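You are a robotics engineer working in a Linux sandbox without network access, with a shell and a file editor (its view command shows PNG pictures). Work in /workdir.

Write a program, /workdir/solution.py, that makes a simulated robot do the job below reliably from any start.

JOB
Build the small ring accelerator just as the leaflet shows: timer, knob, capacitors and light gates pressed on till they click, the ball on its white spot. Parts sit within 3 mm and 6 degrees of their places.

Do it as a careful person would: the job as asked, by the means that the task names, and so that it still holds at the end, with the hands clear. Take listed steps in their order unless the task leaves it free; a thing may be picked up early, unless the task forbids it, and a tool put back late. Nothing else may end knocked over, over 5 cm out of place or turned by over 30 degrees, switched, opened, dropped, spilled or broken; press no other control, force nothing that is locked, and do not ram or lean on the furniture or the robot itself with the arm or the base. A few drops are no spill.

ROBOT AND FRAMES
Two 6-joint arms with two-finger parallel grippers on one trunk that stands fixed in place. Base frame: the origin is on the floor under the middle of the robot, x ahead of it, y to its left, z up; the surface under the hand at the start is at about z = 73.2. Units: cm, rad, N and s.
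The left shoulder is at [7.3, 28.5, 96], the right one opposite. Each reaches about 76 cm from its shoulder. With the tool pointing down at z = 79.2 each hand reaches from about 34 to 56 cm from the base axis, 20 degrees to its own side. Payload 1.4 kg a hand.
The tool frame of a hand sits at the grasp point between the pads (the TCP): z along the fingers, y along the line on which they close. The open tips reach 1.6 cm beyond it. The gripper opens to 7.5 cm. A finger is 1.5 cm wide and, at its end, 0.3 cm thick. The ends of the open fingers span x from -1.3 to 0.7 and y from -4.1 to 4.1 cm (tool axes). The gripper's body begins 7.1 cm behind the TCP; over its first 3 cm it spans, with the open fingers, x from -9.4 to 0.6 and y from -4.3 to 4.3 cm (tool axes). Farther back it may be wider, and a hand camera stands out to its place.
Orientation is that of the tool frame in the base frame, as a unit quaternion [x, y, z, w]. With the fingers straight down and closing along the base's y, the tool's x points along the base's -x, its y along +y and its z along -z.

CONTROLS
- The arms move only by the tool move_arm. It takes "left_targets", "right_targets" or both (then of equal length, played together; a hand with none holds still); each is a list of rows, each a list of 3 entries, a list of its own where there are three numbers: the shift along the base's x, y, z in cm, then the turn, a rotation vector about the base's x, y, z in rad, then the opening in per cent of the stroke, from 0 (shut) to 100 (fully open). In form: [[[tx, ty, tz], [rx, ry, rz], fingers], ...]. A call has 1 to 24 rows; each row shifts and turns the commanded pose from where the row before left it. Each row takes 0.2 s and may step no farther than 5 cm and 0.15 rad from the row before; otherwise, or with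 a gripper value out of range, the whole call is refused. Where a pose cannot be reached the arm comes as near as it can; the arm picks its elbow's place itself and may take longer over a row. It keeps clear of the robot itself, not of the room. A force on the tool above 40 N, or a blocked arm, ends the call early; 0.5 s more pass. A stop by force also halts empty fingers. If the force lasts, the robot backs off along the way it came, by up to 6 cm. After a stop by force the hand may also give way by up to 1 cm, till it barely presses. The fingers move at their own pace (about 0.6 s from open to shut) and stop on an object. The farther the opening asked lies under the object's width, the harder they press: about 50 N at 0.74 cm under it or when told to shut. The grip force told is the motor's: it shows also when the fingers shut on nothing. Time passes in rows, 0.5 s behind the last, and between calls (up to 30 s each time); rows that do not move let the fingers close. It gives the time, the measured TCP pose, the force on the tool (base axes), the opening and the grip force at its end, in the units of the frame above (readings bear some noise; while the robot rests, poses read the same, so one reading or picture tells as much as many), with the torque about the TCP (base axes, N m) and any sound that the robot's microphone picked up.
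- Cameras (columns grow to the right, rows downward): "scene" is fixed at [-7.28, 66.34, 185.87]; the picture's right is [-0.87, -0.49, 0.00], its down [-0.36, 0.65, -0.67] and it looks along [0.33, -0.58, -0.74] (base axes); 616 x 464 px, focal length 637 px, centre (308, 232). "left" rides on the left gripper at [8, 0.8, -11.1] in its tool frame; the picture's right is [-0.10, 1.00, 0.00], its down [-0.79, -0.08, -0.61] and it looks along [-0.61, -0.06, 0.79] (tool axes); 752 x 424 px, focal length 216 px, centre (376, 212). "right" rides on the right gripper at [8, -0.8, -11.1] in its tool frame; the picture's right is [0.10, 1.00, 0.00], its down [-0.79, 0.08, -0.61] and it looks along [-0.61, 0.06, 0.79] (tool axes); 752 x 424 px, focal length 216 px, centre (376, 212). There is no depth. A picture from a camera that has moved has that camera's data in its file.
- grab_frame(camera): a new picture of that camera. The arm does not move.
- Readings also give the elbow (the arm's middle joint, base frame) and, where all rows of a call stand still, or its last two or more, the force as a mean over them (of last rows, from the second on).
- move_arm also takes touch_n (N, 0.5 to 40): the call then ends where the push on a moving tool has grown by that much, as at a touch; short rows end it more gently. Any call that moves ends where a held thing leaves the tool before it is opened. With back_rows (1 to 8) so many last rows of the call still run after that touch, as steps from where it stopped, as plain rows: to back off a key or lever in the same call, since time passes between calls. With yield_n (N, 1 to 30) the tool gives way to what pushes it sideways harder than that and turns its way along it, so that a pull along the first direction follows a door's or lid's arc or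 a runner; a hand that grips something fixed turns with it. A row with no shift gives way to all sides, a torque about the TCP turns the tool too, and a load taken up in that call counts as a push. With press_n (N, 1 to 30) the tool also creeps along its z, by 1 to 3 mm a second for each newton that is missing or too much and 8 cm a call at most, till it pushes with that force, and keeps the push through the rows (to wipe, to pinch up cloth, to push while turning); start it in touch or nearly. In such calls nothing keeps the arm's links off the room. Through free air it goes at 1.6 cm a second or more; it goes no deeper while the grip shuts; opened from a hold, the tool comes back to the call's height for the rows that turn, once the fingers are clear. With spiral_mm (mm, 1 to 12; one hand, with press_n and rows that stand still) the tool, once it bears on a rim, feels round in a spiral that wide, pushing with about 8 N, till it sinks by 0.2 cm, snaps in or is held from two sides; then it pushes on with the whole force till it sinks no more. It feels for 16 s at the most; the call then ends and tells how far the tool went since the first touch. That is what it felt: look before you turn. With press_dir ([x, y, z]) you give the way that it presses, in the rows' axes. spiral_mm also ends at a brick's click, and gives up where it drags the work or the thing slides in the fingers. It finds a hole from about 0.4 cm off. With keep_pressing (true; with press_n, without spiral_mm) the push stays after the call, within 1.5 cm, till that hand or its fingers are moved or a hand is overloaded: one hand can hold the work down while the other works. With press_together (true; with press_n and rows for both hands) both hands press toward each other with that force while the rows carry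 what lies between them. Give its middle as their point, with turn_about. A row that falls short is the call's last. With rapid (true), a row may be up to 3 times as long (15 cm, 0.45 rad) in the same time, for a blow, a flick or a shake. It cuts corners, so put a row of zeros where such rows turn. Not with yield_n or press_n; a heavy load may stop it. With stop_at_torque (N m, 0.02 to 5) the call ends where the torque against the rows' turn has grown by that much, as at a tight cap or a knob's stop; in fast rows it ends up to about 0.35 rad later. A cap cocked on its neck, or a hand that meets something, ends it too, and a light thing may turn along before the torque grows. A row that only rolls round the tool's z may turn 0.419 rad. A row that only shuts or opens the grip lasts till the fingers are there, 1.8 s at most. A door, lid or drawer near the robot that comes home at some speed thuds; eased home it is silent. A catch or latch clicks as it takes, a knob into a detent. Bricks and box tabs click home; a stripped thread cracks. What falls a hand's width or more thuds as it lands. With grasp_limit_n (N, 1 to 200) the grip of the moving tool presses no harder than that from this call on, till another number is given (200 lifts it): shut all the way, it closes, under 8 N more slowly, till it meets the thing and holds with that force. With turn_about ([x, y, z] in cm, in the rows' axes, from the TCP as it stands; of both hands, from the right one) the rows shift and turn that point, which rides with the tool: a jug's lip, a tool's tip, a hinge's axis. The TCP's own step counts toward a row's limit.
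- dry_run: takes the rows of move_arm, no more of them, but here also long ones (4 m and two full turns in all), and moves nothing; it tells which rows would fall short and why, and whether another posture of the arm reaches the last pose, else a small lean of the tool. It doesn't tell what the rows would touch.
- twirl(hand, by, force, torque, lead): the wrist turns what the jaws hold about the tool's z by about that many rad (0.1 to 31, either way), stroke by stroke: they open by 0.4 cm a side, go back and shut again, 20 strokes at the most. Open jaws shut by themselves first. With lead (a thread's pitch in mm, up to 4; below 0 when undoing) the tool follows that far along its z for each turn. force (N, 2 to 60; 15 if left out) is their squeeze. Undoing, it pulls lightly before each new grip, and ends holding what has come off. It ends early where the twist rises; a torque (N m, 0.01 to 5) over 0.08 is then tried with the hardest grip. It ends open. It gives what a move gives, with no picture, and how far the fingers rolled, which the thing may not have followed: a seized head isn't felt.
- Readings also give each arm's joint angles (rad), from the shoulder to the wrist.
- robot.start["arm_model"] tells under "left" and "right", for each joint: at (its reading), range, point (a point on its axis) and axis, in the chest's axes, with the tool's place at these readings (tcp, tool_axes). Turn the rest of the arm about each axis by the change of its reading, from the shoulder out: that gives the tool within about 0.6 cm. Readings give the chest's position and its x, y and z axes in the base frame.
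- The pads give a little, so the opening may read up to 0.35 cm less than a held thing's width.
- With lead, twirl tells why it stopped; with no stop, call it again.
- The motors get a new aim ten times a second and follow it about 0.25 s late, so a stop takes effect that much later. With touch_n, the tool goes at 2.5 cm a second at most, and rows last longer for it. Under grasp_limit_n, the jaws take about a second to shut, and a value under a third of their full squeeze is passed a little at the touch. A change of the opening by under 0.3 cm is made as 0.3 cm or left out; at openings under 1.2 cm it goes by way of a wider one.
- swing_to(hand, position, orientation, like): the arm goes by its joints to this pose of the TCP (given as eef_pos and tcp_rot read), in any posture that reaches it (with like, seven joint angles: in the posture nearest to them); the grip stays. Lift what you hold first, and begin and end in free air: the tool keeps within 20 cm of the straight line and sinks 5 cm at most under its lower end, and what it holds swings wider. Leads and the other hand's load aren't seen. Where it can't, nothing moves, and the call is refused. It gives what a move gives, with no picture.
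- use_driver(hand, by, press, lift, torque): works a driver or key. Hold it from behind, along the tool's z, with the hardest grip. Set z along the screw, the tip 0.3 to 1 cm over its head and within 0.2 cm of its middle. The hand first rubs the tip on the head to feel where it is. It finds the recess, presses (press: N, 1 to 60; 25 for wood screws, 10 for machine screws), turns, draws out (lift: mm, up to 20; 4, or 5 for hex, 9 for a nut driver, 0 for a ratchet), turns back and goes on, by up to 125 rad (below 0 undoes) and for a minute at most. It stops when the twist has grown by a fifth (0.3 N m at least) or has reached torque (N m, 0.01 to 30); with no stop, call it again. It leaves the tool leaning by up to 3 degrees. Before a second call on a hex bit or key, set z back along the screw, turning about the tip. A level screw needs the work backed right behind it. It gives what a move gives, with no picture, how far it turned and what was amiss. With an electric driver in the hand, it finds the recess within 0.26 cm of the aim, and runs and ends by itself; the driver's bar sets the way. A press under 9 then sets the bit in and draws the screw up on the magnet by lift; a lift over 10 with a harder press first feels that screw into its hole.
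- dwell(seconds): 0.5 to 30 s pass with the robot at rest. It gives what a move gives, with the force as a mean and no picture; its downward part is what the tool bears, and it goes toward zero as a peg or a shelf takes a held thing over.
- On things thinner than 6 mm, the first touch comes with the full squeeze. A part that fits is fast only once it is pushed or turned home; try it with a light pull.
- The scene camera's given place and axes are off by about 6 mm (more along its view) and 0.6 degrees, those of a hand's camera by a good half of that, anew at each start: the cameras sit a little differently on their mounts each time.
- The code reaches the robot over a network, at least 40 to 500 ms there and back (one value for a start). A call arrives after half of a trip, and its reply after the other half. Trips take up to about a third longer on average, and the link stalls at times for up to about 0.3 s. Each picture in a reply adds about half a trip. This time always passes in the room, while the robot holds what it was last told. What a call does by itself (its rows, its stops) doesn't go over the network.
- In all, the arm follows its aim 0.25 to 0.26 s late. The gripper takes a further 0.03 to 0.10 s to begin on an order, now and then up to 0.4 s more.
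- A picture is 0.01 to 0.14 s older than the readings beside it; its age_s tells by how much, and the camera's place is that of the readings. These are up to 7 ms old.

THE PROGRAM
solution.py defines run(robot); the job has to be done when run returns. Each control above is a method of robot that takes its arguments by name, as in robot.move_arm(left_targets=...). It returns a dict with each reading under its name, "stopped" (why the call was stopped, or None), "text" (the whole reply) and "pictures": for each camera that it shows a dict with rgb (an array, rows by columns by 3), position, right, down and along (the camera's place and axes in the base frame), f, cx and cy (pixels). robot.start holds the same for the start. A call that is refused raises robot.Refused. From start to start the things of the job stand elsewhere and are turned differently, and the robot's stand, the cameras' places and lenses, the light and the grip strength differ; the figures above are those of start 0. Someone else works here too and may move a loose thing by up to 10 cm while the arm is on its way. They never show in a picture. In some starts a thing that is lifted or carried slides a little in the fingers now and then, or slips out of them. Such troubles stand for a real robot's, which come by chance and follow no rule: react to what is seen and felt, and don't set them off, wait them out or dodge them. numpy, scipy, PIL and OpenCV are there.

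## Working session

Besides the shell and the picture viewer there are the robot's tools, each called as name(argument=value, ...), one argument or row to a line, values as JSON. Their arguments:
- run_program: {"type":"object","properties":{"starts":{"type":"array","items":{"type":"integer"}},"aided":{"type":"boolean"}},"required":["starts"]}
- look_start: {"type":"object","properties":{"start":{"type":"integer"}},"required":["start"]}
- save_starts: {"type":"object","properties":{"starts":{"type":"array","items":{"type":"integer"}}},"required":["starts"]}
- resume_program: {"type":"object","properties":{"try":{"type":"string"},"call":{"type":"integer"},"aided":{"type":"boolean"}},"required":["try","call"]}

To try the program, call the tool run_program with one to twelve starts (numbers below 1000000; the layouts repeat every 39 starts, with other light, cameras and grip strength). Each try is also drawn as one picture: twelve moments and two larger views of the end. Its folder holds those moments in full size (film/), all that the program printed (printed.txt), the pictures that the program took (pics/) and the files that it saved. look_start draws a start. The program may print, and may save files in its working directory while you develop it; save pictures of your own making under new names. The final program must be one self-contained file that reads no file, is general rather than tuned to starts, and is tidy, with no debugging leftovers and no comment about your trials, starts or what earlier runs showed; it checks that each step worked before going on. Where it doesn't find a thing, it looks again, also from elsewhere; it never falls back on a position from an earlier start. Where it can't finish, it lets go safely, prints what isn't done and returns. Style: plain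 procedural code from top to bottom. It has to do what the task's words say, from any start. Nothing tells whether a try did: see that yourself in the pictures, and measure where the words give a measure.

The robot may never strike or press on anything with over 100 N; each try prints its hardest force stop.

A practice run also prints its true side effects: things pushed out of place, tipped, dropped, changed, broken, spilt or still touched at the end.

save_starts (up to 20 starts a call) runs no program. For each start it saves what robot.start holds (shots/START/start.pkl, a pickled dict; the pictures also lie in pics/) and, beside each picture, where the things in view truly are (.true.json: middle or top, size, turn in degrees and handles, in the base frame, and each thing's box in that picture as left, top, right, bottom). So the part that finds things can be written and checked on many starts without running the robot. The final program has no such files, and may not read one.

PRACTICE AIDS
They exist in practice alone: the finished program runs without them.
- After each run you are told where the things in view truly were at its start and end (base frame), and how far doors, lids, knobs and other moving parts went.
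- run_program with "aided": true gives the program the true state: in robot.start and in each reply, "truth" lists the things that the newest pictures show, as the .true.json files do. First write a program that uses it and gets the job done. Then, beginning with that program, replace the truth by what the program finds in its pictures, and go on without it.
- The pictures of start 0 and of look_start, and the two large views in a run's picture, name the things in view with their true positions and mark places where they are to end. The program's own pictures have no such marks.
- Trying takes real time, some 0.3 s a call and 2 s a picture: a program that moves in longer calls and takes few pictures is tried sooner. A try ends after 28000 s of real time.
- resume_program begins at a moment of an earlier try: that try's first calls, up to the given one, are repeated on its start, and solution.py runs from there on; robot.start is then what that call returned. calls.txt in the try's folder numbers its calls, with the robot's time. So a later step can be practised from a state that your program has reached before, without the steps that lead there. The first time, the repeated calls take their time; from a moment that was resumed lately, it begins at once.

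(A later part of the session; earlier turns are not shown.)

```bash
cd /workdir; cat src/5_move* 
```

```text
# ---------------------------------------------------------------- clearance
# A relief is a height map of all that the arms must keep above.

GRAIN = 0.2
RELIEF_CORNER, RELIEF_SIZE = np.array([-10.0, -115.0]), (550, 1050)
RELIEF_X, RELIEF_Y = np.meshgrid(*[c + GRAIN * (np.arange(n) + 0.5) for c, n in zip(RELIEF_CORNER, RELIEF_SIZE)], indexing="ij")
DOWN = turn("y", PI)
SHELF_EDGE, SHELF_HALF = 16.5, 45.5
ROBOT_BODY = np.select([np.hypot(RELIEF_X - 6, abs(RELIEF_Y) - 30) < 7.5, (RELIEF_X < SHELF_EDGE) & (abs(RELIEF_Y) < SHELF_HALF)],
                       [101, 86.4]).astype(np.float32)


def fixed_relief():
    """The table, the robot's own body, and the leaflet and spools or, till they are found, the room where they may be."""
    x, y = RELIEF_X, RELIEF_Y
    if world.mat is None:
        heights = np.where(x > 52, np.minimum(80 + 2.1 * (x - 52), 103), 80)
    else:
        heights = np.where(on_mat(x, y), MAT_TOP, MAT_TOP - MAT_THICKNESS)
        for spool in world.spools:
            heights = np.where(np.hypot(x - spool[0, 3], y - spool[1, 3]) < 10.3, MAT_TOP + 8, heights)
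        back, along, _ = np.moveaxis(carry(inverse(world.leaflet), np.dstack([x, y, 0 * x])), -1, 0)
        heights = np.where((back > -0.2) & (abs(along) < 21.8), np.minimum(MAT_TOP + 1.5 + 2.3 * back, 103), heights)
    return np.maximum(heights, ROBOT_BODY).astype(np.float32)


def top_of(planes, x, y):
    """The height of a convex solid, given by its planes, over points of the table."""
    a, b, c, d = planes.T
    level = (0.03 - d - x[..., None] * a - y[..., None] * b) / np.where(abs(c) < 1e-6, 1e-6, c)
    top, bottom = np.where(c > -1e-6, level, 1e9).min(-1), np.where(c > -1e-6, -1e9, level).max(-1)
    return np.where(top >= bottom, top - 0.03, 0)


def heights_of(shape, T, x, y):
    back = inverse(T)
    return np.max([top_of(planes @ back, x, y) for planes in shape.planes], 0)


def raise_relief(heights, shape, T):
    back = inverse(T)
    for solid, planes in zip(shape.solids, shape.planes):
        cells = (carry(T, solid)[:, :2] - RELIEF_CORNER) / GRAIN
        area = tuple(slice(max(int(a), 0), max(int(b) + 1, 0)) for a, b in zip(cells.min(0), cells.max(0)))
        heights[area] = np.maximum(heights[area], top_of(planes @ back, RELIEF_X[area], RELIEF_Y[area]))


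def relief(without=None):
    """The relief with the board and all parts that lie about, but for one."""
    heights = world.fixed.copy()
    if world.board_known:
        raise_relief(heights, world.built, board_pose())
    for part in world.parts:
        if part is not without and part.pose is not None:
            raise_relief(heights, part.kind.shape, part.pose)
    return heights


def widened(heights, margin):
    cells = round(margin / GRAIN)
    return grown(heights, cells) if cells < 5 else cv2.dilate(heights, np.ones((2 * cells - 1,) * 2))


def headroom(heights, points):
    """How far the lowest of each set of points stays above the relief."""
    i, j = (((points[..., k] - RELIEF_CORNER[k]) / GRAIN).clip(0, RELIEF_SIZE[k] - 1).astype(np.int32) for k in (0, 1))
    ground = np.take(heights.reshape(*heights.shape[:-2], -1), i * RELIEF_SIZE[1] + j, -1, mode="clip")
    return (points[..., 2] - ground).min(-1)


def ring_of(corners, spacing):
    """Points along a closed polygon."""
    corners = np.array(corners, float)
    return np.concatenate([np.linspace(a, b, int(norm(b - a) / spacing) + 1, endpoint=False)
                           for a, b in zip(corners, np.roll(corners, -1, 0))])


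def finger_cloud():
    """Points round a finger, closest along its sloping far edge, which comes lowest when the hand leans."""
    def section(z):
        far = np.interp(-z, (-FINGER_TIP, 1.1, 3.9, 5.2), (-0.73, -2.6, -6.2, -9.6))
        thickness = np.interp(-z, -FINGER_SECTIONS[:, 0], FINGER_SECTIONS[:, 2])
        return [(0.6, 0, z), (0.6, thickness, z), (far, min(thickness, 0.3 + thickness / 2), z), (far, 0, z)]

    rings = [ring_of(section(z), 0.45 + 0.2 * (FINGER_TIP - z))
             for z in (FINGER_TIP, 1.2, 0.8, 0.3, -0.3, -1.1, -2, -3, -3.9, -5.2, -6.2)]
    return np.concatenate(rings + [np.linspace(*section(z)[2:], 3) for z in (-0.7, -1.55, -2.5, -3.45, -4.2, -4.5, -4.85)])


FINGER_CLOUD = finger_cloud()
CUBE = np.array([v for v in itertools.product((-1, 0, 1), repeat=3) if any(v)], float)
PALM_CLOUD = np.concatenate([ring_of(rectangle(-9.5, 0.7, -4.5, 4.5, z), 2) for z in (-6.6, -10.4)]
                            + [cylinder(shift(-4.4, 0, -16), 3.8, 3)])


def hand_cloud(arm, opening):
    """Points on the fingers, the palm, the camera and its stalk, in the tool's frame."""
    finger = FINGER_CLOUD + [0, opening / 2, 0]
    camera = carry(arm.mount, 1.3 * CUBE - [0, 0, 0.5])
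    return np.concatenate([finger, finger * [1, -1, 1], PALM_CLOUD, camera, np.linspace(camera.mean(0), (0, 0, -13), 5)])


def arm_cloud(arm, q):
    """Points round the wrist and the forearm."""
    elbow, pitch, yaw, _ = (frame[..., :3, 3] for frame in true_frames(arm, q))
    bowl = 5 * unit(CUBE[CUBE[:, 2] <= 0])
    return np.concatenate([middle[..., None, :] + bowl for middle in (yaw, pitch, 0.6 * pitch + 0.4 * elbow)], -2)


def travel_room(arm, q, heights):
    """The headroom of the hand, its load and the wrist at these joint readings."""
    cloud = hand_cloud(arm, arm.opening)[::2]
    if arm.load is not None:
        cloud = np.r_[cloud, carry(arm.in_hand, arm.load.kind.shape.points[::4])]
    return np.minimum(headroom(heights, carry(tool_at(arm, q), cloud)), headroom(heights, arm_cloud(arm, q)))


# ---------------------------------------------------------------- moving

def read_arms(reply):
    world.reply = reply
    world.clicked |= any(line.startswith("heard") and ("snap" in line or "click" in line) for line in reply["text"].splitlines())
    for arm in world.arms:
        arm.q = np.delete(reply[arm.name + "_joint angles"], 2)
        arm.opening = max(reply[arm.name + "_opening"], 0.0)
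        arm.force = np.array(reply[arm.name + "_ft_force"])


def tool_now(arm):
    return tool_at(arm, arm.q)


def stated_tool(arm, q):
    return arm.base @ link_frames(arm, q)[3]


def send(arm, steps, **options):
    """Plays steps of shift and turn; tells whether something stopped them."""
    for first in range(0, len(steps), 24):
        rows = [[step[:3].tolist(), step[3:].tolist(), 100 * arm.grip / STROKE] for step in steps[first:first + 24]]
        read_arms(world.robot.move_arm(**{arm.name + "_targets": rows}, **options))
        for step in steps[first:first + 24]:
            arm.aim = moved(arm.aim, step)
        if world.reply["stopped"] or "out of reach" in world.reply["text"]:
            arm.aim = stated_tool(arm, arm.q)
            return True
    return False


def lag(arm):
    """How far the command lies ahead of the tool. The joints are soft, so this grows with any push."""
    return stride(stated_tool(arm, arm.q), arm.aim)


def ease(arm, free_lag):
    """Takes back what the command has gained since the tool last moved freely."""
    back = free_lag - lag(arm)
    n = int(max(norm(back[:3]) / 0.8, norm(back[3:]) / 0.05)) + 1
    send(arm, [back / n] * n)


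def steps_through(arm, path, length=4.5):
    """The steps along a path of joint readings, each short enough for one row."""
    steps = []
    for a, b in zip(path, path[1:]):
        for n in itertools.count(1):
            poses = stated_tool(arm, np.linspace(a, b, n + 1))
            leg = np.array([stride(A, B) for A, B in zip(poses, poses[1:])])
            if norm(leg[:, :3]).max() < length and norm(leg[:, 3:]).max() < 0.145:
                break
        steps += list(leg)
    return steps


def line_to(arm, q, T):
    """The joint readings along the straight line from q to a pose."""
    start = tool_at(arm, q)
    way = stride(start, T)
    n = int(norm(way[:3]) / 4.2) + 1
    return [q, *nearest_joints(arm, np.array([moved(start, way * k / n) for k in range(1, n + 1)]))]


def glide(arm, T, **options):
    """A straight move; tells whether something stopped it."""
    return send(arm, steps_through(arm, line_to(arm, arm.q, T)), **options)


def settle(arm, T, size, tolerance, tries, height_weight=0.3):
    """Corrects the command till friction no longer keeps a thing of this size from its pose, but does not force it there."""
    first = lag(arm)
    for _ in range(tries):
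        way = stride(tool_now(arm), T)
        if norm(way * [1, 1, height_weight, size, size, size]) < tolerance:
            return
        note("   settle", stride(tool_now(arm), T) * [10, 10, 10, 57, 57, 57])
        glide(arm, T)
        if norm((lag(arm) - first)[:3]) > 1.6:
            note("   settle in contact", (lag(arm) - first)[:3])
            ease(arm, first)
            return


def lower(arm, T, floor, step, steer_above=-9.0):
    """Lowers the tool along the vertical through T to a height above it; tells whether something held it first."""
    first = arm.free_lag = lag(arm)
    for _ in range(30):
        now = tool_now(arm)
        height = now[2, 3] - T[2, 3]
        if height < floor + 0.15:
            return False
        note("   lower", stride(now, T) * [10, 10, 10, 57, 57, 57], "lag", (lag(arm) - first)[:3] * 10, arm.force)
        if height > steer_above:
            drop = min(max(step, 0.6 * (height - floor) * (floor >= 0 and arm.q[2] > LEAST_ELBOW + 0.25)), height - floor)
            stopped = glide(arm, shift(z=height - drop) @ T, **({"touch_n": 10} if drop > 1.5 else {}))
        else:
            drop = 2 * step
            stopped = glide(arm, shift(z=-drop) @ now)
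        if stopped:
            raise Trouble("the way down is stopped: " + str(world.reply["stopped"]))
        if now[2, 3] - tool_now(arm)[2, 3] > min(0.8 * drop, 1.5):
            arm.free_lag = lag(arm)
        if arm.free_lag[2] - lag(arm)[2] > (0.85 if arm.force[2] > 1.5 else 1.5) or first[2] - lag(arm)[2] > 2:
            break
    return True


def rise(arm, height):
    """Goes straight up, in short steps at first; tells whether something held the tool back."""
    T, first = tool_now(arm), lag(arm)
    for z in [z for z in (0.5, 1.2) if z < height - 0.3] + [height]:
        glide(arm, shift(z=z) @ T)
        note("   rise", stride(tool_now(arm), T) * [10, 10, 10, 57, 57, 57], "lag", (lag(arm) - first)[:3] * 10, arm.force)
        if lag(arm)[2] - first[2] > 1.1:
            ease(arm, first)
            return True
    return False


def withdraw(arm, least=0.0):
    """Goes straight up till the fingers have room to open fully."""
    hands = np.concatenate([hand_cloud(arm, opening) for opening in np.linspace(arm.opening, STROKE, 3)])
    height = np.clip(0.9 - headroom(widened(relief(), 0.4), carry(tool_now(arm), hands)), least, 7)
    if height > 0.3 and rise(arm, height):
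        set_grip(arm, arm.opening + 1.5)
        rise(arm, height)


def circle(arm, step, radius):
    """Leads the command along a spiral that closes in on where a step ends, rocking it about the vertical."""
    radii, angles = np.linspace(radius, 0.15, 22), np.linspace(0, 5 * PI, 22) + 20 * radius
    spiral = radii[:, None] * np.c_[np.cos(angles), np.sin(angles), np.zeros((22, 3)), 0.06 * np.sin(1.7 * angles)]
    send(arm, np.diff([np.zeros(6), *(step + spiral), step], axis=0))


def set_grip(arm, opening, **options):
    arm.grip = float(np.clip(opening, 0, STROKE))
    send(arm, [np.zeros(6)], **options)


TUCKED = np.array([0.0, 1.55, 1.25, PI / 2, 0.0])
RISES = (0, 1.5, 3, 4.5, 6, 8, 12, 18, 25)


def ways_up(arm, T, heights):
    """The heights above a pose at which the arm is in free air, with its joint readings there."""
    q = nearest_joints(arm, shift(z=RISES) @ T)
    free = (travel_room(arm, q, heights) > 0.9) & (slack(q) > min(slack(q[0]), 0) - 0.1)
    return [(height, joints) for height, joints, usable in zip(RISES, q, free) if usable] or [(0, q[0])]


def route(arm, goal):
    """The lowest free way to a pose: straight up, over by the joints, and straight down."""
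    start, bare = tool_now(arm), relief()
    for heights in (np.maximum(widened(bare, 1.4), MAT_TOP + 4), widened(bare, 0.4)):
        pairs = sorted(itertools.product(ways_up(arm, start, heights), ways_up(arm, goal, heights)), key=lambda p: p[0][0] + p[1][0])
        for tucked, ((first, a), (last, b)) in itertools.product((False, True), pairs):
            over = [a, np.r_[a[0], TUCKED], np.r_[b[0], TUCKED], b] if tucked else [a, b]
            samples = np.concatenate([np.linspace(p, r, 3 + int(25 * abs(r - p).max()))[1:-1] for p, r in zip(over, over[1:])])
            high_ends = [q for q in (a, b) if tool_at(arm, q)[2, 3] > MAT_TOP + 9]
            if travel_room(arm, samples, heights).min() > min([0.8] + [travel_room(arm, q, heights) - 0.2 for q in high_ends]):
                up = line_to(arm, arm.q, shift(z=first) @ start) if first else []
                return [leg for leg in (up, over, line_to(arm, b, goal) if last else []) if leg]
    raise Trouble("no free way leads there")


def travel(arm, goal):
    """Takes the tool to a pose through free air, after parking the other arm."""
    if slack(joints_for(arm, goal)) < 0:
        raise Trouble("a pose lies out of reach")
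    for other in world.arms:
        if other is not arm and not other.parked:
            park(other)
    drive(arm, goal)


def drive(arm, goal):
    arm.parked = False
    steps = []
    for leg in route(arm, goal):
        steps += steps_through(arm, leg) + [np.zeros(6)]
    if send(arm, steps) or norm(stride(tool_now(arm), goal)[:3]) > 2.5:
        raise Trouble("the arm has not arrived: " + str(world.reply["stopped"]))


def park(arm):
    drive(arm, tool_at(arm, np.r_[-0.9, TUCKED]))
    arm.parked = True


# ---------------------------------------------------------------- looking

def wait(seconds):
    read_arms(world.robot.dwell(seconds=seconds))


def snap(arm):
    """A view from the hand's camera, taken when the arm has come to rest."""
    if arm.q[2] < LEAST_ELBOW + 0.08:
        wait(1)
    for _ in range(3):
        picture = world.robot.grab_frame(camera=arm.name)["pictures"][arm.name]
        view = make_view(arm, picture)
        if norm(stride(stated_tool(arm, arm.q) @ arm.stated_mount, camera_of(picture)) * [1, 1, 1, 20, 20, 20]) < 0.5:
            break
        note("  still moving")
        wait(1)
    return view


def viewpoints(arm, target, distance, direction=(0, 0, -1)):
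    """Free tool poses that show the target beside the gripper, each with how poorly it does so."""
    yaw, pitch, aside, away = (grid.ravel() for grid in np.meshgrid(
        np.arange(-180, 180, 15) * DEG, np.arange(10, 125, 12) * DEG, (-0.45, 0, 0.45), distance * np.array([1, 1.25, 1.6, 2])))
    mount = calibration(arm)[1]
    tools = turn("z", yaw) @ turn("y", -pitch) @ DOWN
    rays = unit(np.einsum("nij,nj->ni", (tools @ mount)[:, :3, :3], np.c_[aside, np.full(len(yaw), -0.35), np.ones(len(yaw))]))
    tools[:, :3, 3] = target - away[:, None] * rays - (tools @ mount)[:, :3, 3]
    q = joints_for(arm, tools)
    k = np.flatnonzero((slack(q) > 0.12) & (rays[:, 2] < -0.35))
    if len(k):
        clear = in_sight(target - away[k, None] * rays[k], target) | (world.mat is None)
        k = k[clear & (travel_room(arm, q[k], widened(relief(), 1.4)) > 2)]
    costs = away[k] / distance + 2.5 * (1 - rays[k] @ unit(np.array(direction, float))) + 0.3 * abs(aside[k])
    return tools[k], q[k], costs


def look_at(target, distance, direction=(0, 0, -1), arms=None):
    """A view of the target by whichever hand gives the best one."""
    choices = []
    for arm in arms or world.arms:
        tools, q, costs = viewpoints(arm, target, distance, direction)
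        costs = costs + 0.04 * norm(q - arm.q) + 0.25 * abs(q[:, 5])
        choices += [(costs[k], arm, tools[k]) for k in np.argsort(costs)[:1]]
    if not choices:
        raise Trouble("no camera can be brought there")
    _, arm, T = min(choices, key=lambda choice: choice[0])
    travel(arm, T)
    return snap(arm)


def find_board():
    """Looks over the table from above till the board is found."""
    for x, y in itertools.product((36, 42, 30), (-18, -34, -2, 14)):
        with suppress(Trouble):
            if search_board(look_at(np.array([x, y, BOARD_TOP]), 34, (0.2, 0, -1), [world.arms[y < 0]])):
                world.board_known, world.board_lost = True, False
                return
    raise Trouble("the board is not to be found")


def calibrate(arm, count):
    """Shows the board to one hand camera in postures that differ as much as they can."""
    tools, q, costs = viewpoints(arm, board_pose()[:3, 3], 24)
    good = costs < costs.min() + 0.75
    tools, q, views = tools[good], q[good], []
    used = [q[costs[good].argmin()]]
    for _ in range(count - 1):
        used.append(q[norm((q[:, None] - np.array(used)) * [2, 2, 2, 1, 1, 0.7]).min(1).argmax()])
    for goal in [tool_at(arm, joints) for joints in used[:1] + sorted(used[1:], key=lambda joints: joints[5])]:
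        with suppress(Trouble):
            travel(arm, goal)
            view = snap(arm)
            if (views and track_board(view)) or search_board(view):
                views.append(view)
    if len(views) < 4:
        raise Trouble(f"the {arm.name} arm cannot be calibrated")
    return views


def set_up(robot):
    world.__dict__.clear()
    world.robot, world.parts, world.built, world.arms = robot, [], BARE_BOARD, []
    world.mat, world.upset = None, set()
    world.board_known = world.board_lost = world.clicked = False
    world.fixed = fixed_relief()
    world.state = np.zeros(48)
    world.doubt = np.diag(np.r_[ERROR_SPREAD, ERROR_SPREAD, 1, 1, 1, 1, 1, DEG] ** 2)
    for k, (name, side) in enumerate((("left", -1), ("right", 1))):
        world.arms.append(Record(name=name, side=side, slot=np.arange(21) + 21 * k, base=shift(6, -30 * side, 96),
                                 grip=STROKE, load=None, balance=np.zeros(3, np.float32), parked=False))
    read_arms(robot.start)
    for arm in world.arms:
        picture = robot.start["pictures"][arm.name]
        arm.aim = stated_tool(arm, arm.q)
        arm.mount = arm.stated_mount = inverse(stated_tool(arm, arm.q)) @ camera_of(picture)
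        find_camera_mount(arm, make_view(arm, picture))
```

```bash
cd /workdir; cat src/6_plan* src/8_run*
```

```text
# ---------------------------------------------------------------- planning
# A move takes one part with one grasp either to its place or to a stop on the mat.

MARGINS = np.array([(0.2, np.inf), (0.4, 1.5), (0.8, 0.5), (1.6, 0.2)])
STOP_COST = 3.0
PLAY = {"take": 1.0, "fetch": 2.2, "stop": 1.0, "place": 0.6}
# To fetch a far part the jaws may meet it askew; it turns to lie flat between them.
SKEWS = [(shift(z=1) @ turn("z", roll * DEG) @ turn("x", lean * DEG) @ shift(z=-1), 1 + np.hypot(roll, lean) / 8)
         for roll in (-24, -12, 0, 12, 24) for lean in (-24, -12, 0, 12, 24) if 0 < np.hypot(roll, lean) < 30]


def relief_levels(part):
    heights = relief(part)
    return np.array([widened(heights, margin) for margin in MARGINS[:, 0]])


def opened_hands(arm, openings):
    shut = hand_cloud(arm, 0)
    return shut + np.minimum(openings, STROKE)[:, None, None] * (hand_cloud(arm, 1) - shut)


def posture_costs(arm, kind, tools, q, purpose):
    """Joints near their limits, a straight elbow and leaning tools are poor; at a place, so is a slanting view."""
    costs = 8 * (0.16 - slack(q)).clip(0)
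    costs += (6 if purpose == "place" else 1.5) * (0.9 - q[:, 2]).clip(0) + 12 * (0.68 - q[:, 2]).clip(0)
    if purpose != "place":
        return costs + 0.4 * np.arccos(-tools[:, 2, 2].clip(-1, 1)) ** 2
    lean = np.arccos(-tools[:, 2, 2].clip(-1, 1))
    slant = np.arccos(tools[:, 2, :3] @ unit(arm.mount[:3, 3]))
    if kind is BALL:
        # The fingers are to close along the track, so that they keep the ball from rolling when it is let go.
        costs = costs + 12 * (tools[:, :3, 1] @ board_pose()[:3, 1]) ** 2
    return costs + (lean / (0.3 if kind.clicks else 0.5)) ** 2 + 1.5 * slant ** 2


def blind_costs(arm, kind, T, tools):
    """The robot's own shelf may hide a part from the hand's camera, at the grasp or above it."""
    eyes, middle = (tools @ arm.mount)[:, :3, 3], middle_of(kind, T)
    return sum(5.0 * ~in_sight(eyes + [-0.5, 0, up], middle - [back, 0, 0]) for up in (0, 5) for back in (0, min(kind.radius, 2)))


def viable_grasps(kind, T, purpose, skew=np.eye(4)):
    """The twins and grasps that come from above and clear both the part itself and its ground."""
    own = np.full(RELIEF_SIZE, MAT_TOP - 0.4, np.float32)
    raise_relief(own, kind.shape, T)
    tools = (T @ kind.twins)[:, None] @ (kind.tools @ skew)
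    twin, grasp = np.nonzero((tools[..., 2, 2] < -0.45) & (abs(tools[..., 2, 1]) < 0.3))
    free = headroom(own, carry(tools[twin, grasp], opened_hands(world.arms[0], kind.widths[grasp] + PLAY[purpose]))) > 0
    return twin[free], grasp[free]


def grasp_costs(kind, T, levels, purpose, skew=np.eye(4), viable=None):
    """For each arm and grasp: its cost on a part with pose T, and on which twin of that pose."""
    twin, grasp = viable or viable_grasps(kind, T, purpose, skew)
    tools = (T @ kind.twins)[twin] @ kind.tools[grasp] @ skew
    costs = np.full((2, len(kind.twins), len(kind.tools)), np.inf)
    for arm, table in zip(world.arms, costs):
        q, raised = joints_for(arm, np.array([tools, shift(z=2 + kind.engage) @ tools]))
        k = np.flatnonzero((slack(q) > 0.04) & (slack(raised) > 0.03))
        if len(k):
            hands = opened_hands(arm, kind.widths[grasp[k]] + PLAY[purpose])
            rooms = headroom(levels, carry(tools[k], hands))
            cost = posture_costs(arm, kind, tools[k], q[k], purpose)
            if T[0, 3] < SHELF_EDGE + 14:
                rooms = np.minimum(rooms, 10 * headroom(ROBOT_BODY, carry(stated_tool(arm, q[k]), hands)))
                cost += blind_costs(arm, kind, T, tools[k])
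            if purpose != "place":
                eyes = (tools[k] @ arm.mount)[:, :3, 3]
                cost += sum(2.0 * ~in_sight(eyes + [0, 0, up], middle_of(kind, T), levels[0]) for up in (0, 5))
            cost += 3 * (0.4 - rooms[0]).clip(0)
            cost += np.where(rooms < 0.12, MARGINS[:, 1:], 0).sum(0)
            table[twin[k], grasp[k]] = np.where(headroom(levels[-1], arm_cloud(arm, q[k])) > 0.5, cost, np.inf)
    return costs.min(1), costs.argmin(1)


def stops_for(kind, rest, levels):
    """Poses in which a part can be set down on free bits of the mat."""
    free = (levels[0] < MAT_TOP + 0.05) & on_mat(RELIEF_X, RELIEF_Y, 0.5)
    room = cv2.distanceTransform(free.astype(np.uint8), cv2.DIST_L2, 5) * GRAIN
    stops, points = [], kind.shape.points[::2]
    for arms in (world.arms, world.arms[1:]):
        away = np.max([abs(np.hypot(RELIEF_X - arm.base[0, 3], RELIEF_Y - arm.base[1, 3]) - 36) for arm in arms], 0)
        merit = np.where(room > 2.5, np.minimum(room, kind.radius + 5) - 0.3 * (away - 4).clip(0), -np.inf)
        for _ in range(5):
            cell = np.unravel_index(merit.argmax(), merit.shape)
            if np.isfinite(merit[cell]):
                x, y = RELIEF_X[cell], RELIEF_Y[cell]
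                merit[np.hypot(RELIEF_X - x, RELIEF_Y - y) < 4] = -np.inf
                poses = shift(x, y, MAT_TOP) @ turn("z", np.arange(0, 360 / len(kind.twins), 30) * DEG) @ rest
                clouds = carry(poses, points)
                stops += list(poses[(headroom(levels[2], clouds) > -0.1) & on_mat(clouds[..., 0], clouds[..., 1], 0.3).all(1)])
    return stops


def rests_of(kind):
    """The ways in which a part may be set down; any will do for a kind that has been upset."""
    return kind.rests if kind.name in world.upset else kind.rests[:kind.usual_rests]


def free_places(kind):
    return [place for place in kind.places if all(part.place is not place for part in world.parts)]


def plan_move(part, places):
    """The first move of the cheapest way to bring a part to one of the places or, without any, out of the way."""
    kind, levels = part.kind, relief_levels(part)
    ways = [(*grasp_costs(kind, part.pose, levels, "take"), np.eye(4), 0.0)]
    if (ways[0][0] + kind.costs + part.blame).min() > 3:
        ways += [(*grasp_costs(kind, part.pose, levels, "fetch", skew), skew, cost) for skew, cost in SKEWS]
    offers = np.array([costs + extra for costs, _, _, extra in ways])
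    taking = offers.min(0) + kind.costs + part.blame
    if not np.isfinite(taking).any():
        return None
    ends = [board_pose() @ shift(z=kind.drop) @ place for place in places]
    tables = [grasp_costs(kind, T, levels, "place") for T in ends]
    totals = np.array([costs for costs, _ in tables] + [np.full(taking.shape, np.inf)])
    stop_cost = STOP_COST + part.stops
    if (taking + totals).min() > taking.min() + totals.min() + stop_cost + 0.5 or not np.isfinite(totals).any():
        for rest in rests_of(kind):
            viable = viable_grasps(kind, shift(30, 0, MAT_TOP) @ rest, "stop")
            stops = [T for T in stops_for(kind, rest, levels) if places or norm(T[:2, 3] - part.pose[:2, 3]) > 8]
            tables += [grasp_costs(kind, T, levels, "stop", viable=viable) for T in stops]
            ends += stops
        at_stops = np.array([costs for costs, _ in tables[len(places):]]).reshape(-1, *taking.shape)
        direct = totals[:-1]
        onward = np.full(len(at_stops), np.inf if places else 0.0)
        for _ in range(4):
            totals = np.concatenate([direct, at_stops + stop_cost + onward[:, None, None], totals[-1:]])
            onward = np.minimum(onward, (at_stops + kind.costs + totals.min(0)).min((1, 2)))
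    end, a, g = np.unravel_index((taking + totals).argmin(), totals.shape)
    if not np.isfinite(taking[a, g] + totals[end, a, g]):
        return None
    _, twins, skew, askew = ways[offers[:, a, g].argmin()]
    twin_here, twin_there = kind.twins[twins[a, g]], kind.twins[tables[end][1][a, g]]
    return Record(part=part, arm=world.arms[a], index=(a, g), grasp=twin_here @ kind.tools[g], skew=skew,
                  width=kind.widths[g], play=PLAY["fetch" if askew else "take"], twin=twin_there @ inverse(twin_here),
                  place=places[end] if end < len(places) else None, end=ends[end], cost=taking[a, g] + totals[end, a, g])


def blame_for(move):
    """What a move that fails adds to the cost of its grasp and of those like it."""
    kind, (a, g) = move.part.kind, move.index
    unlike = norm(((kind.twins @ kind.tools[g])[:, None] - kind.tools)[..., :3, :].reshape(len(kind.twins), -1, 12)).min(0)
    return np.outer(np.where(np.arange(2) == a, 1, 0.3), np.exp(-unlike ** 2))


def in_the_way(part):
    """The nearest loose part of the kit without which this one could be moved."""
    others = [other for other in world.parts if other is not part and other.pose is not None and other.kind.places]
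    for other in sorted(others, key=lambda other: norm(other.pose[:3, 3] - part.pose[:3, 3]))[:4]:
        T, other.pose = other.pose, None
        move = plan_move(part, free_places(part.kind))
        other.pose = T
        if move is not None:
            return other
    return None


def ways_to_push(part):
    """The free shifts along the table that leave a part easier to grip, with their costs, the best ones first."""
    kind, levels, T = part.kind, relief_levels(part), laid_down(part.kind, part.pose)
    ground = widened(np.where(ROBOT_BODY > 0, MAT_TOP - MAT_THICKNESS, relief(part)).astype(np.float32), 0.2)

    def cost_at(end):
        reach = min(norm((end - arm.base)[:2, 3]) for arm in world.arms)
        from_shelf = np.hypot(end[0, 3] - SHELF_EDGE + 8, max(abs(end[1, 3]) - SHELF_HALF, 0)) - 8
        grasp = min((grasp_costs(kind, end, levels, "take")[0] + kind.costs + part.blame).min(), 15)
        return max(reach - 60, 0) + 3 * max(6 - from_shelf, 0) + 0.15 * (grasp + norm((end - board_pose())[:2, 3]))

    offers, staying = [], cost_at(T)
    for heading, length in itertools.product(np.arange(0, 360, 15) * DEG, (3, 5)):
        way = length * np.array([np.cos(heading), np.sin(heading), 0])
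        end = shift(*way) @ T
        room = headroom(ground, carry(shift(*np.outer(way, np.linspace(0.2, 1, 6))) @ T, kind.shape.points[::2])).min()
        if room > -0.3 and may_lie_at(*middle_of(kind, end)[:2]):
            gain = staying - cost_at(end)
            tried = sum(unit(way) @ unit(other) > 0.8 for other in part.vain_pushes)
            offers += [(2 * (room < -0.1) + 3 * tried - gain, way)] * int(gain > 0.1 * length)
    return sorted(offers, key=lambda offer: offer[0])


def plan_push(part):
    """The arm, the tool pose with the shut fingertips behind the part or else on it, and the shift to push it by."""
    kind, middle = part.kind, middle_of(part.kind, part.pose)
    heights, others = widened(relief(), 0.2), widened(relief(part), 0.4)
    top = carry(part.pose, kind.shape.points)[:, 2].max() - middle[2]
    yaw, lean, roll, behind = (grid.ravel() for grid in np.meshgrid(
        np.arange(0, 360, 15) * DEG, np.array([15, 35, 48, 55, 60]) * DEG, np.arange(0, 360, 30) * DEG,
        np.arange(-2.5, kind.radius + 2, 0.5)))
    turns = turn("z", yaw) @ turn("y", lean) @ DOWN @ turn("z", roll) @ shift(z=0.6 - FINGER_TIP)
    offers = []
    for (way_cost, way), arm in itertools.product(ways_to_push(part)[:20], world.arms):
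        hand, tools = hand_cloud(arm, 0), shift(*(middle - np.outer(behind, unit(way))).T) @ turns
        k = np.flatnonzero(slack(joints_for(arm, tools)) > 0.04)
        lifts = 0.1 - headroom(heights, carry(tools[k], hand[hand[:, 2] > -2.2]))
        tools = shift(z=lifts) @ tools[k]
        q = joints_for(arm, np.array([tools, shift(*way) @ tools, shift(z=1.5) @ tools]))
        costs = way_cost + 4 * lifts.clip(0) + 0.3 * abs(behind[k]) + 3 * (behind[k] < 0.5)
        costs += lean[k] ** 2 + 8 * (0.3 - slack(q).min(0)).clip(0)
        usable = (slack(q).min(0) > 0.04) & (lifts < top + 1) & ((behind[k] > 0) | (lifts > top))
        k = np.argsort(np.where(usable, costs, np.inf))[:min(usable.sum(), 1500)]
        body = hand[hand[:, 2] < -0.5]
        rooms = [headroom(others, carry(shift(*share * way) @ tools[k], body)) for share in (0, 0.5, 1)]
        rooms += [headroom(ROBOT_BODY, carry(stated_tool(arm, q[0, k]), hand)), headroom(others, arm_cloud(arm, q[0, k]))]
        offers += [(costs[i], arm, tools[i], way) for i in k[np.min(rooms, 0) > 0.4][:1]]
    return min(offers, key=lambda offer: offer[0])[1:] if offers else None


def stop_for_load(arm):
    """The best stop for the part as it sits in the hand."""
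    kind = Record(**{**vars(arm.load.kind), "tools": inverse(arm.in_hand)[None], "widths": np.array([arm.width])})
    levels, a, offers = relief_levels(arm.load), int(arm is world.arms[1]), []
    for rest in rests_of(kind):
        viable = viable_grasps(kind, shift(30, 0, MAT_TOP) @ rest, "stop")
        for T in stops_for(kind, rest, levels):
            costs, twins = grasp_costs(kind, T, levels, "stop", viable=viable)
            offers.append((costs[a, 0], T @ kind.twins[twins[a, 0]]))
    cost, T = min(offers, key=lambda offer: offer[0], default=(np.inf, None))
    if not np.isfinite(cost):
        raise Trouble("there is no room to set the part down")
    return T


# ---------------------------------------------------------------- the job

def prepare():
    """Surveys the table, and starts over if that fails."""
    for _ in range(2):
        try:
            return survey()
        except Trouble as trouble:
            note("TROUBLE", trouble)
            for arm in world.arms:
                recover(arm)
    survey()


def finish():
    """Leaves both hands empty and clear of the work."""
    for step, arm in itertools.product((recover, park), world.arms):
        try:
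            step(arm)
        except (Trouble, world.robot.Refused) as trouble:
            print(f"The {arm.name} hand may not be clear: {trouble}.")


def run(robot):
    set_up(robot)
    try:
        prepare()
        save_world()
        for kind in STEPS:
            build(kind)
            if loose(kind):
                break
    except (Trouble, robot.Refused) as trouble:
        print(f"Stopped: {trouble}.")
    finally:
        finish()
    missing = [part.kind.name for part in world.parts if part.kind.places and part.place is None]
    if missing or not world.parts:
        print("Not built in:", ", ".join(missing) or "all parts")
    else:
        print("The accelerator is built.")
```

```bash
cd /workdir; sed -n 1,300p src/7_act*
```

```text
# ---------------------------------------------------------------- keeping track of the parts

BY_SIZE = [BLUE_COIL, ORANGE_COIL, TIMER, CAPACITOR, CURVE, CLIP, DISC, GATE, KNOB, BALL]


def gather(views):
    for view, part in itertools.product(views, lost_parts()):
        if part.kind is BALL and BALL.name in world.upset and not loose(ORANGE_COIL):
            search_track(view, part)
    for kind in BY_SIZE:
        collect(views, kind)
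    for part, view in itertools.product(world.parts, views):
        if part.kind is CAPACITOR and part.pose is not None and part.top_known < 1:
            note_print(view, part)


def seek(kinds, spots):
    """Looks at one spot after another, each from its direction, while parts of these kinds are lost."""
    for x, y, direction in spots:
        if not any(part.kind in kinds for part in lost_parts()):
            return
        with suppress(Trouble):
            gather([look_at(np.array([x, y, MAT_TOP + 1]), 22, direction)])


def seek_nearby():
    """Looks for parts that have just been lost, round where they were last."""
    for part in lost_parts():
        if part.last is not None:
            seek([part.kind], [(*part.last[:2], direction) for direction in ((0, 0, -1), (0, 0.6, -1), (0, -0.6, -1))])
            part.last = None


def seek_everywhere(kinds):
    front, back, right, left = world.mat
    ys = sorted(np.linspace(right + 10, left - 6, 6), key=lambda y: -y if kinds[0] in (CURVE, CLIP) else y)
    seek(kinds, [(x, y, direction) for direction in ((0.2, 0, -1), (0.3, 0.6, -1), (0.3, -0.6, -1))
                 for side in (ys[:3], ys[3:]) for x in (back + 3, front + 7, (front + back) / 2) for y in side])


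def survey():
    """Finds the board, calibrates both arms on it, and finds the mat, the fixtures and the parts."""
    find_board()
    views = []
    for arm in world.arms[::-1]:
        views += calibrate(arm, 7)
    x, y, _ = world.state[BOARD.slot]
    for arm in world.arms:
        for ahead, aside in ((-7, 26), (13, 26), (13, 44), (-7, 44)):
            with suppress(Trouble):
                views.insert(0, look_at(np.array([x + ahead, y - arm.side * aside, MAT_TOP]), 26, arms=[arm]))
                track_board(views[0])
    for view in views:
        view.pose = camera_at(view.arm, view.q)
    world.mat = find_mat(views)
    world.leaflet, world.spools = find_fixtures(views)
    world.fixed = fixed_relief()
    world.parts = [Record(kind=kind, pose=None, last=None, place=None, blame=0, stops=0, failures=0, misses=0,
                          doubted=[], vain_pushes=[]) for kind in BY_SIZE for _ in kind.places or [None]]
    gather(views)
    for kinds in ([CURVE, CLIP], [kind for kind in STEPS if kind not in (CURVE, CLIP)]):
        seek_everywhere(kinds)


def laid_down(kind, T):
    """The resting pose nearest to T."""
    rest = max(kind.rests, key=lambda rest: rest[2, :3] @ T[2, :3])
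    R, (x, y, _) = T @ inverse(rest), middle_of(kind, T)
    return shift(x, y, ground_height(x, y)) @ turn("z", np.arctan2(R[1, 0] - R[0, 1], R[0, 0] + R[1, 1])) @ rest


def lose(part, T):
    part.last, part.pose = middle_of(part.kind, T), None


def recheck(view, part, thorough):
    """Fits a loose part afresh near where it was; if thorough, in whichever way it may lie there."""
    kind, back = part.kind, inverse(view.pose)
    middle = middle_of(kind, back @ part.pose)
    evidence, screens = setting(view, part, back @ part.pose)
    T, reach = laid_down(kind, part.pose), int(view.focal / middle[2]) + 1
    starts = [slid(view, kind, T, likeness(view, kind, back @ T, evidence, reach)[1]), part.pose]
    fit = max((fit_resting(view, kind, start, evidence, screens) for start in starts[:1 + thorough]), key=lambda f: f.merit)
    if thorough:
        other = search_part(view, kind, evidence, project(view, middle), reach, screens, fit.match < 0.62 or kind.name in world.upset)
        if other and other.merit > fit.merit + 0.02:
            return other
    return fit


def update(part, fit):
    """Takes over a new fit, keeping what is known of a capacitor's top."""
    along = part.pose[:3, 2] @ fit.pose[:3, 2]
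    part.pose, part.doubt = fit.pose, fit.doubt
    if part.kind is CAPACITOR and along < -0.8:
        swap_ends(part)
    elif along < 0.8:
        part.top_known = 0.0
    usual = part.kind.rests[:part.kind.usual_rests] @ part.kind.twins[:, None]
    if (usual[..., 2, :3] @ fit.pose[2, :3]).max() < 0.8:
        world.upset.add(part.kind.name)


def review(view, target):
    """Brings the target and its neighbours up to date; those that are not there count as lost."""
    if target.kind is BALL and target.pose[2, 3] > BOARD_TOP + 2 and search_track(view, target) is not None:
        return
    track_mat(view, screens_of(view, surroundings(view)))
    centre = middle_of(target.kind, target.pose)
    near = [part for part in world.parts if part.pose is not None and norm(middle_of(part.kind, part.pose) - centre) < 16]
    for part in sorted(near, key=lambda part: part is target):
        if part is target or shows(view, middle_of(part.kind, part.pose)):
            fit = recheck(view, part, part is target)
            note("  recheck", part.kind.name, part is target, fit.match, fit.score, stride(part.pose, fit.pose) * [10, 10, 10, 57, 57, 57])
            if part is target: show("hover", view, part.kind.shape, Record(pose=inverse(view.pose) @ fit.pose, score=fit.match))
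            if fit.match > (max(0.58 - 0.03 * part.failures, 0.43) if part is target else 0.72) and fit.score > 0.42:
                update(part, fit)
            elif part is target or fit.match < 0.2:
                lose(part, part.pose)
    gather([view])


def find_top(part):
    """Looks at the ends of a capacitor till it is clear which one bears the print."""
    for side in (1, -1, 1, -1):
        if part.pose is not None and part.top_known < 0.3:
            review(look_at(middle_of(part.kind, part.pose), 17, side * part.pose[:3, 2] + [0, 0, -0.9]), part)


# ---------------------------------------------------------------- taking and setting down

def holds(arm, width):
    return abs(arm.opening - width + 0.1) < 0.55


def above(arm, T, height):
    """The pose so far above T, or as far as the arm can go."""
    poses = shift(z=height * np.array([1, 0.75, 0.5, 0.35])) @ T
    return poses[(slack(joints_for(arm, poses)) > 0.02).argmax()]


def approach(move):
    """Looks at the part from above its grasp, and makes sure that the planned move still suits."""
    arm, part, before = move.arm, move.part, move.part.pose
    withdraw(arm)
    arm.grip = min(move.width + move.play, STROKE)
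    travel(arm, above(arm, part.pose @ move.grasp @ move.skew, 5))
    review(snap(arm), part)
    if part.pose is None:
        raise Trouble("the part is not where it was")
    twin = min(part.kind.twins, key=lambda twin: norm(gap(before, part.pose @ twin)[3:]))
    part.pose, part.doubt = part.pose @ twin, restated(part.doubt, inverse(twin))
    T = part.pose @ move.grasp @ move.skew
    room = headroom(widened(relief(part), 0.2), carry(T, hand_cloud(arm, arm.grip)))
    if norm(gap(before, part.pose) * [1, 1, 1, 6, 6, 6]) > 2 or room < 0.02 or slack(joints_for(arm, T)) < -0.05:
        raise Trouble("the grasp does not suit the part as it lies")


def take(move):
    """Grips the part and notes how it sits in the hand."""
    arm, part, grasp = move.arm, move.part, move.grasp @ move.skew
    T = part.pose @ grasp
    settle(arm, shift(z=tool_now(arm)[2, 3] - T[2, 3]) @ T, 2, 0.4, 2)
    if lower(arm, T, 0, 0.8):
        ease(arm, arm.free_lag)
        if tool_now(arm)[2, 3] > T[2, 3] + 0.35:
            raise Trouble("the fingers have met something")
    settle(arm, T, 2, 0.2, 2)
    view = snap(arm)
    seen = inverse(view.pose) @ part.pose
    fit = refit(view, part, seen, part.doubt + spread(0.05, 0.3 * DEG), resting_doubt(part.kind, part.pose, 0.4), [seen])
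    show("grasp", view, part.kind.shape, fit)
    if fit.match < 0.35 and fit.score < 0.4 or fit.score < 0.2:
        if part.failures < 3:
            raise Trouble("the part does not show between the fingers")
        # Other parts may hide it from so low down; then it is left to the fingers to tell.
        fit = Record(pose=seen, doubt=part.doubt + spread(0.15, 2 * DEG))
    part.pose = view.pose @ fit.pose
    settle(arm, part.pose @ grasp, 2, 0.24, 4, 0.9)
    if part.kind is BALL and part.pose[2, 3] > BOARD_TOP + 2:
        # In the track, the tips reach the ball's middle only when they touch the walls.
        lower(arm, part.pose @ grasp, -0.7, 0.3)
        ease(arm, arm.free_lag)
    set_grip(arm, 0)
    note("  shut", arm.opening, world.reply[arm.name + "_finger_force"], gap(grasp, inverse(part.pose) @ tool_now(arm)) * [10, 10, 10, 57, 57, 57])
    if not holds(arm, move.width):
        set_grip(arm, move.width + move.play)
        raise Trouble("the fingers have not shut on the part")
    # The pads centre the part between them and turn it to lie flat on them.
    offset = gap(move.grasp, inverse(part.pose) @ tool_now(arm)) * [1, 0, 1, 0, 1, 0]
    arm.in_hand = arm.usual_hold = inverse(move.grasp @ nudge(offset))
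    seating = spread((0.04, 0.06, 0.04), np.array([1.2, 1.2, 2.2]) * DEG) * (1 + 30 * (move.play > PLAY["take"]))
    arm.hold_doubt = fit.doubt + restated(seating, move.grasp @ shift(z=1))
    arm.load, arm.width, arm.origin, part.pose = part, move.width, part.pose, None


def leave_shelf(arm):
    """Brings a part that has lain under the robot's shelf out from there."""
    x, y, _ = carry(tool_now(arm) @ arm.in_hand, arm.load.kind.shape.points).T
    depth = SHELF_EDGE + 2 - x[abs(y) < SHELF_HALF + 2].min(initial=np.inf)
    if depth > 0:
        T = shift(z=3.8) @ tool_now(arm)
        glide(arm, T)
        glide(arm, shift(x=depth) @ T)


def swung_fit(view, fit):
    """A clearly better fit of the part in the hand, swung far round between the pads, if there is one."""
    arm, kind = view.arm, view.arm.load.kind
    pads = inverse(calibration(arm)[1]) @ shift(z=0.8)
    evidence, screens = setting(view, arm.load, fit.pose, 0.5)
    poses = [pads @ shift(x, 0, z) @ turn("y", angle * DEG) @ shift(z=-0.8) @ arm.usual_hold
             for angle in range(-90, 91, 15) for x in (-0.7, 0, 0.7) for z in (-0.7, 0, 0.7)]
    for T in sorted(poses, key=lambda T: -likeness(view, kind, T, evidence, 3)[0])[:6]:
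        doubt = restated(spread((0.4, 0.04, 0.4), np.array([1.5, 10, 1.5]) * DEG), inverse(T) @ pads)
        other = fit_part(view, kind, T, doubt, evidence, screens)
        if other.match > 0.6 and other.merit > fit.merit + (0 if fit.match > 0.6 else 0.25):
            fit, other.shifted = other, True
    return fit


def study_load(view):
    """Fits the part in the hand, allowing for it having slid the way its weight pulls, now or when it was lifted."""
    arm, hold = view.arm, view.arm.usual_hold
    if not holds(arm, arm.width):
        raise Trouble("the part has left the fingers")
    mount, pads = calibration(arm)[1], shift(z=1)
    downs = np.c_[[-arm.origin[2, :3], -(tool_now(arm) @ hold)[2, :3]], np.zeros((2, 3))]
    tight = arm.hold_doubt + 0.1 ** 2 * downs.T @ downs
    swing = restated(spread((0.1, 0.04, 0.1), np.array([1.5, 6, 1.5]) * DEG), inverse(hold) @ pads)
    wide = arm.hold_doubt + 0.4 ** 2 * downs.T @ downs + swing
    starts = [inverse(mount) @ pads @ turn("y", angle * DEG) @ inverse(pads) @ hold @ nudge(slide * downs.mean(0))
              for angle in (0, -9, 9) for slide in (0, 0.3, 0.6)]
    fit = refit(view, arm.load, starts[0], tight, wide, starts)
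    if fit.match < 0.5:
        fit = swung_fit(view, fit)
    show("hand", view, arm.load.kind.shape, fit)
    arm.in_hand = mount @ fit.pose
    if fit.shifted:
        note("  SLID", gap(hold, arm.in_hand) * [10, 10, 10, 57, 57, 57])
        arm.usual_hold, arm.hold_doubt = arm.in_hand, 2 * fit.doubt


def tool_for(arm, end):
    """The tool pose that brings the part in the hand to a pose close by."""
    T = end @ inverse(arm.in_hand)
    if norm(gap(tool_now(arm), T)[3:]) > 20 * DEG:
        raise Trouble("the part has turned in the fingers")
    return T


def let_go(arm):
    """Opens the fingers as wide as there is room for, and draws them up."""
    part, T, heights = arm.load, tool_now(arm), widened(relief(), 0.2)
    plays = [play for play in (1.8, 1.3, 0.9) if headroom(heights, carry(T, hand_cloud(arm, arm.width + play))) > 0]
    set_grip(arm, arm.width + max(plays, default=PLAY["place"]))
    part.pose, arm.load = T @ arm.in_hand, None
    withdraw(arm, 4)


def set_down(arm, end):
    """Sets the part in the hand down on the table."""
    part = arm.load
    travel(arm, above(arm, end @ inverse(arm.in_hand), 2.5))
    view = snap(arm)
    track_mat(view, screens_of(view, surroundings(view)))
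    study_load(view)
    T = tool_for(arm, end)
    if headroom(relief(), carry(T, hand_cloud(arm, arm.opening))) < -0.35:
        raise Trouble("the hand would come down before the part")
    if not lower(arm, T, 0.6, 0.8):
        settle(arm, shift(z=0.6) @ T, 5, 0.25, 3)
        lower(arm, T, -0.8, 0.3, 0.15)
    ease(arm, arm.free_lag)
    note("  set down", stride(tool_now(arm), T) * [10, 10, 10, 57, 57, 57])
    if tool_now(arm)[2, 3] > T[2, 3] + 0.95:
        raise Trouble("something lies under the part")
    let_go(arm)
    part.pose = laid_down(part.kind, part.pose)
    part.stops += 1


def push(part):
    """Pushes a part that no grasp suits a little way along the table with the tips of the shut fingers."""
    kind, middle = part.kind, middle_of(part.kind, part.pose)
    plan = None if kind is BALL else plan_push(part)
    if plan is None:
        review(look_at(middle, 17), part)
        raise Trouble("no grasp suits the part")
    arm, T, way = plan
    note("MOVE drag", kind.name, arm.name, middle, way, T[:3, 2], T[:3, 0], carry(T, [(0, 0, FINGER_TIP)])[0] - middle)
    withdraw(arm)
    set_grip(arm, 0)
    travel(arm, above(arm, T, 3))
    review(snap(arm), part)
    if part.pose is None or norm(middle_of(kind, part.pose) - middle) > 1.5:
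        return
    T = shift(*middle_of(kind, part.pose) - middle) @ T
```

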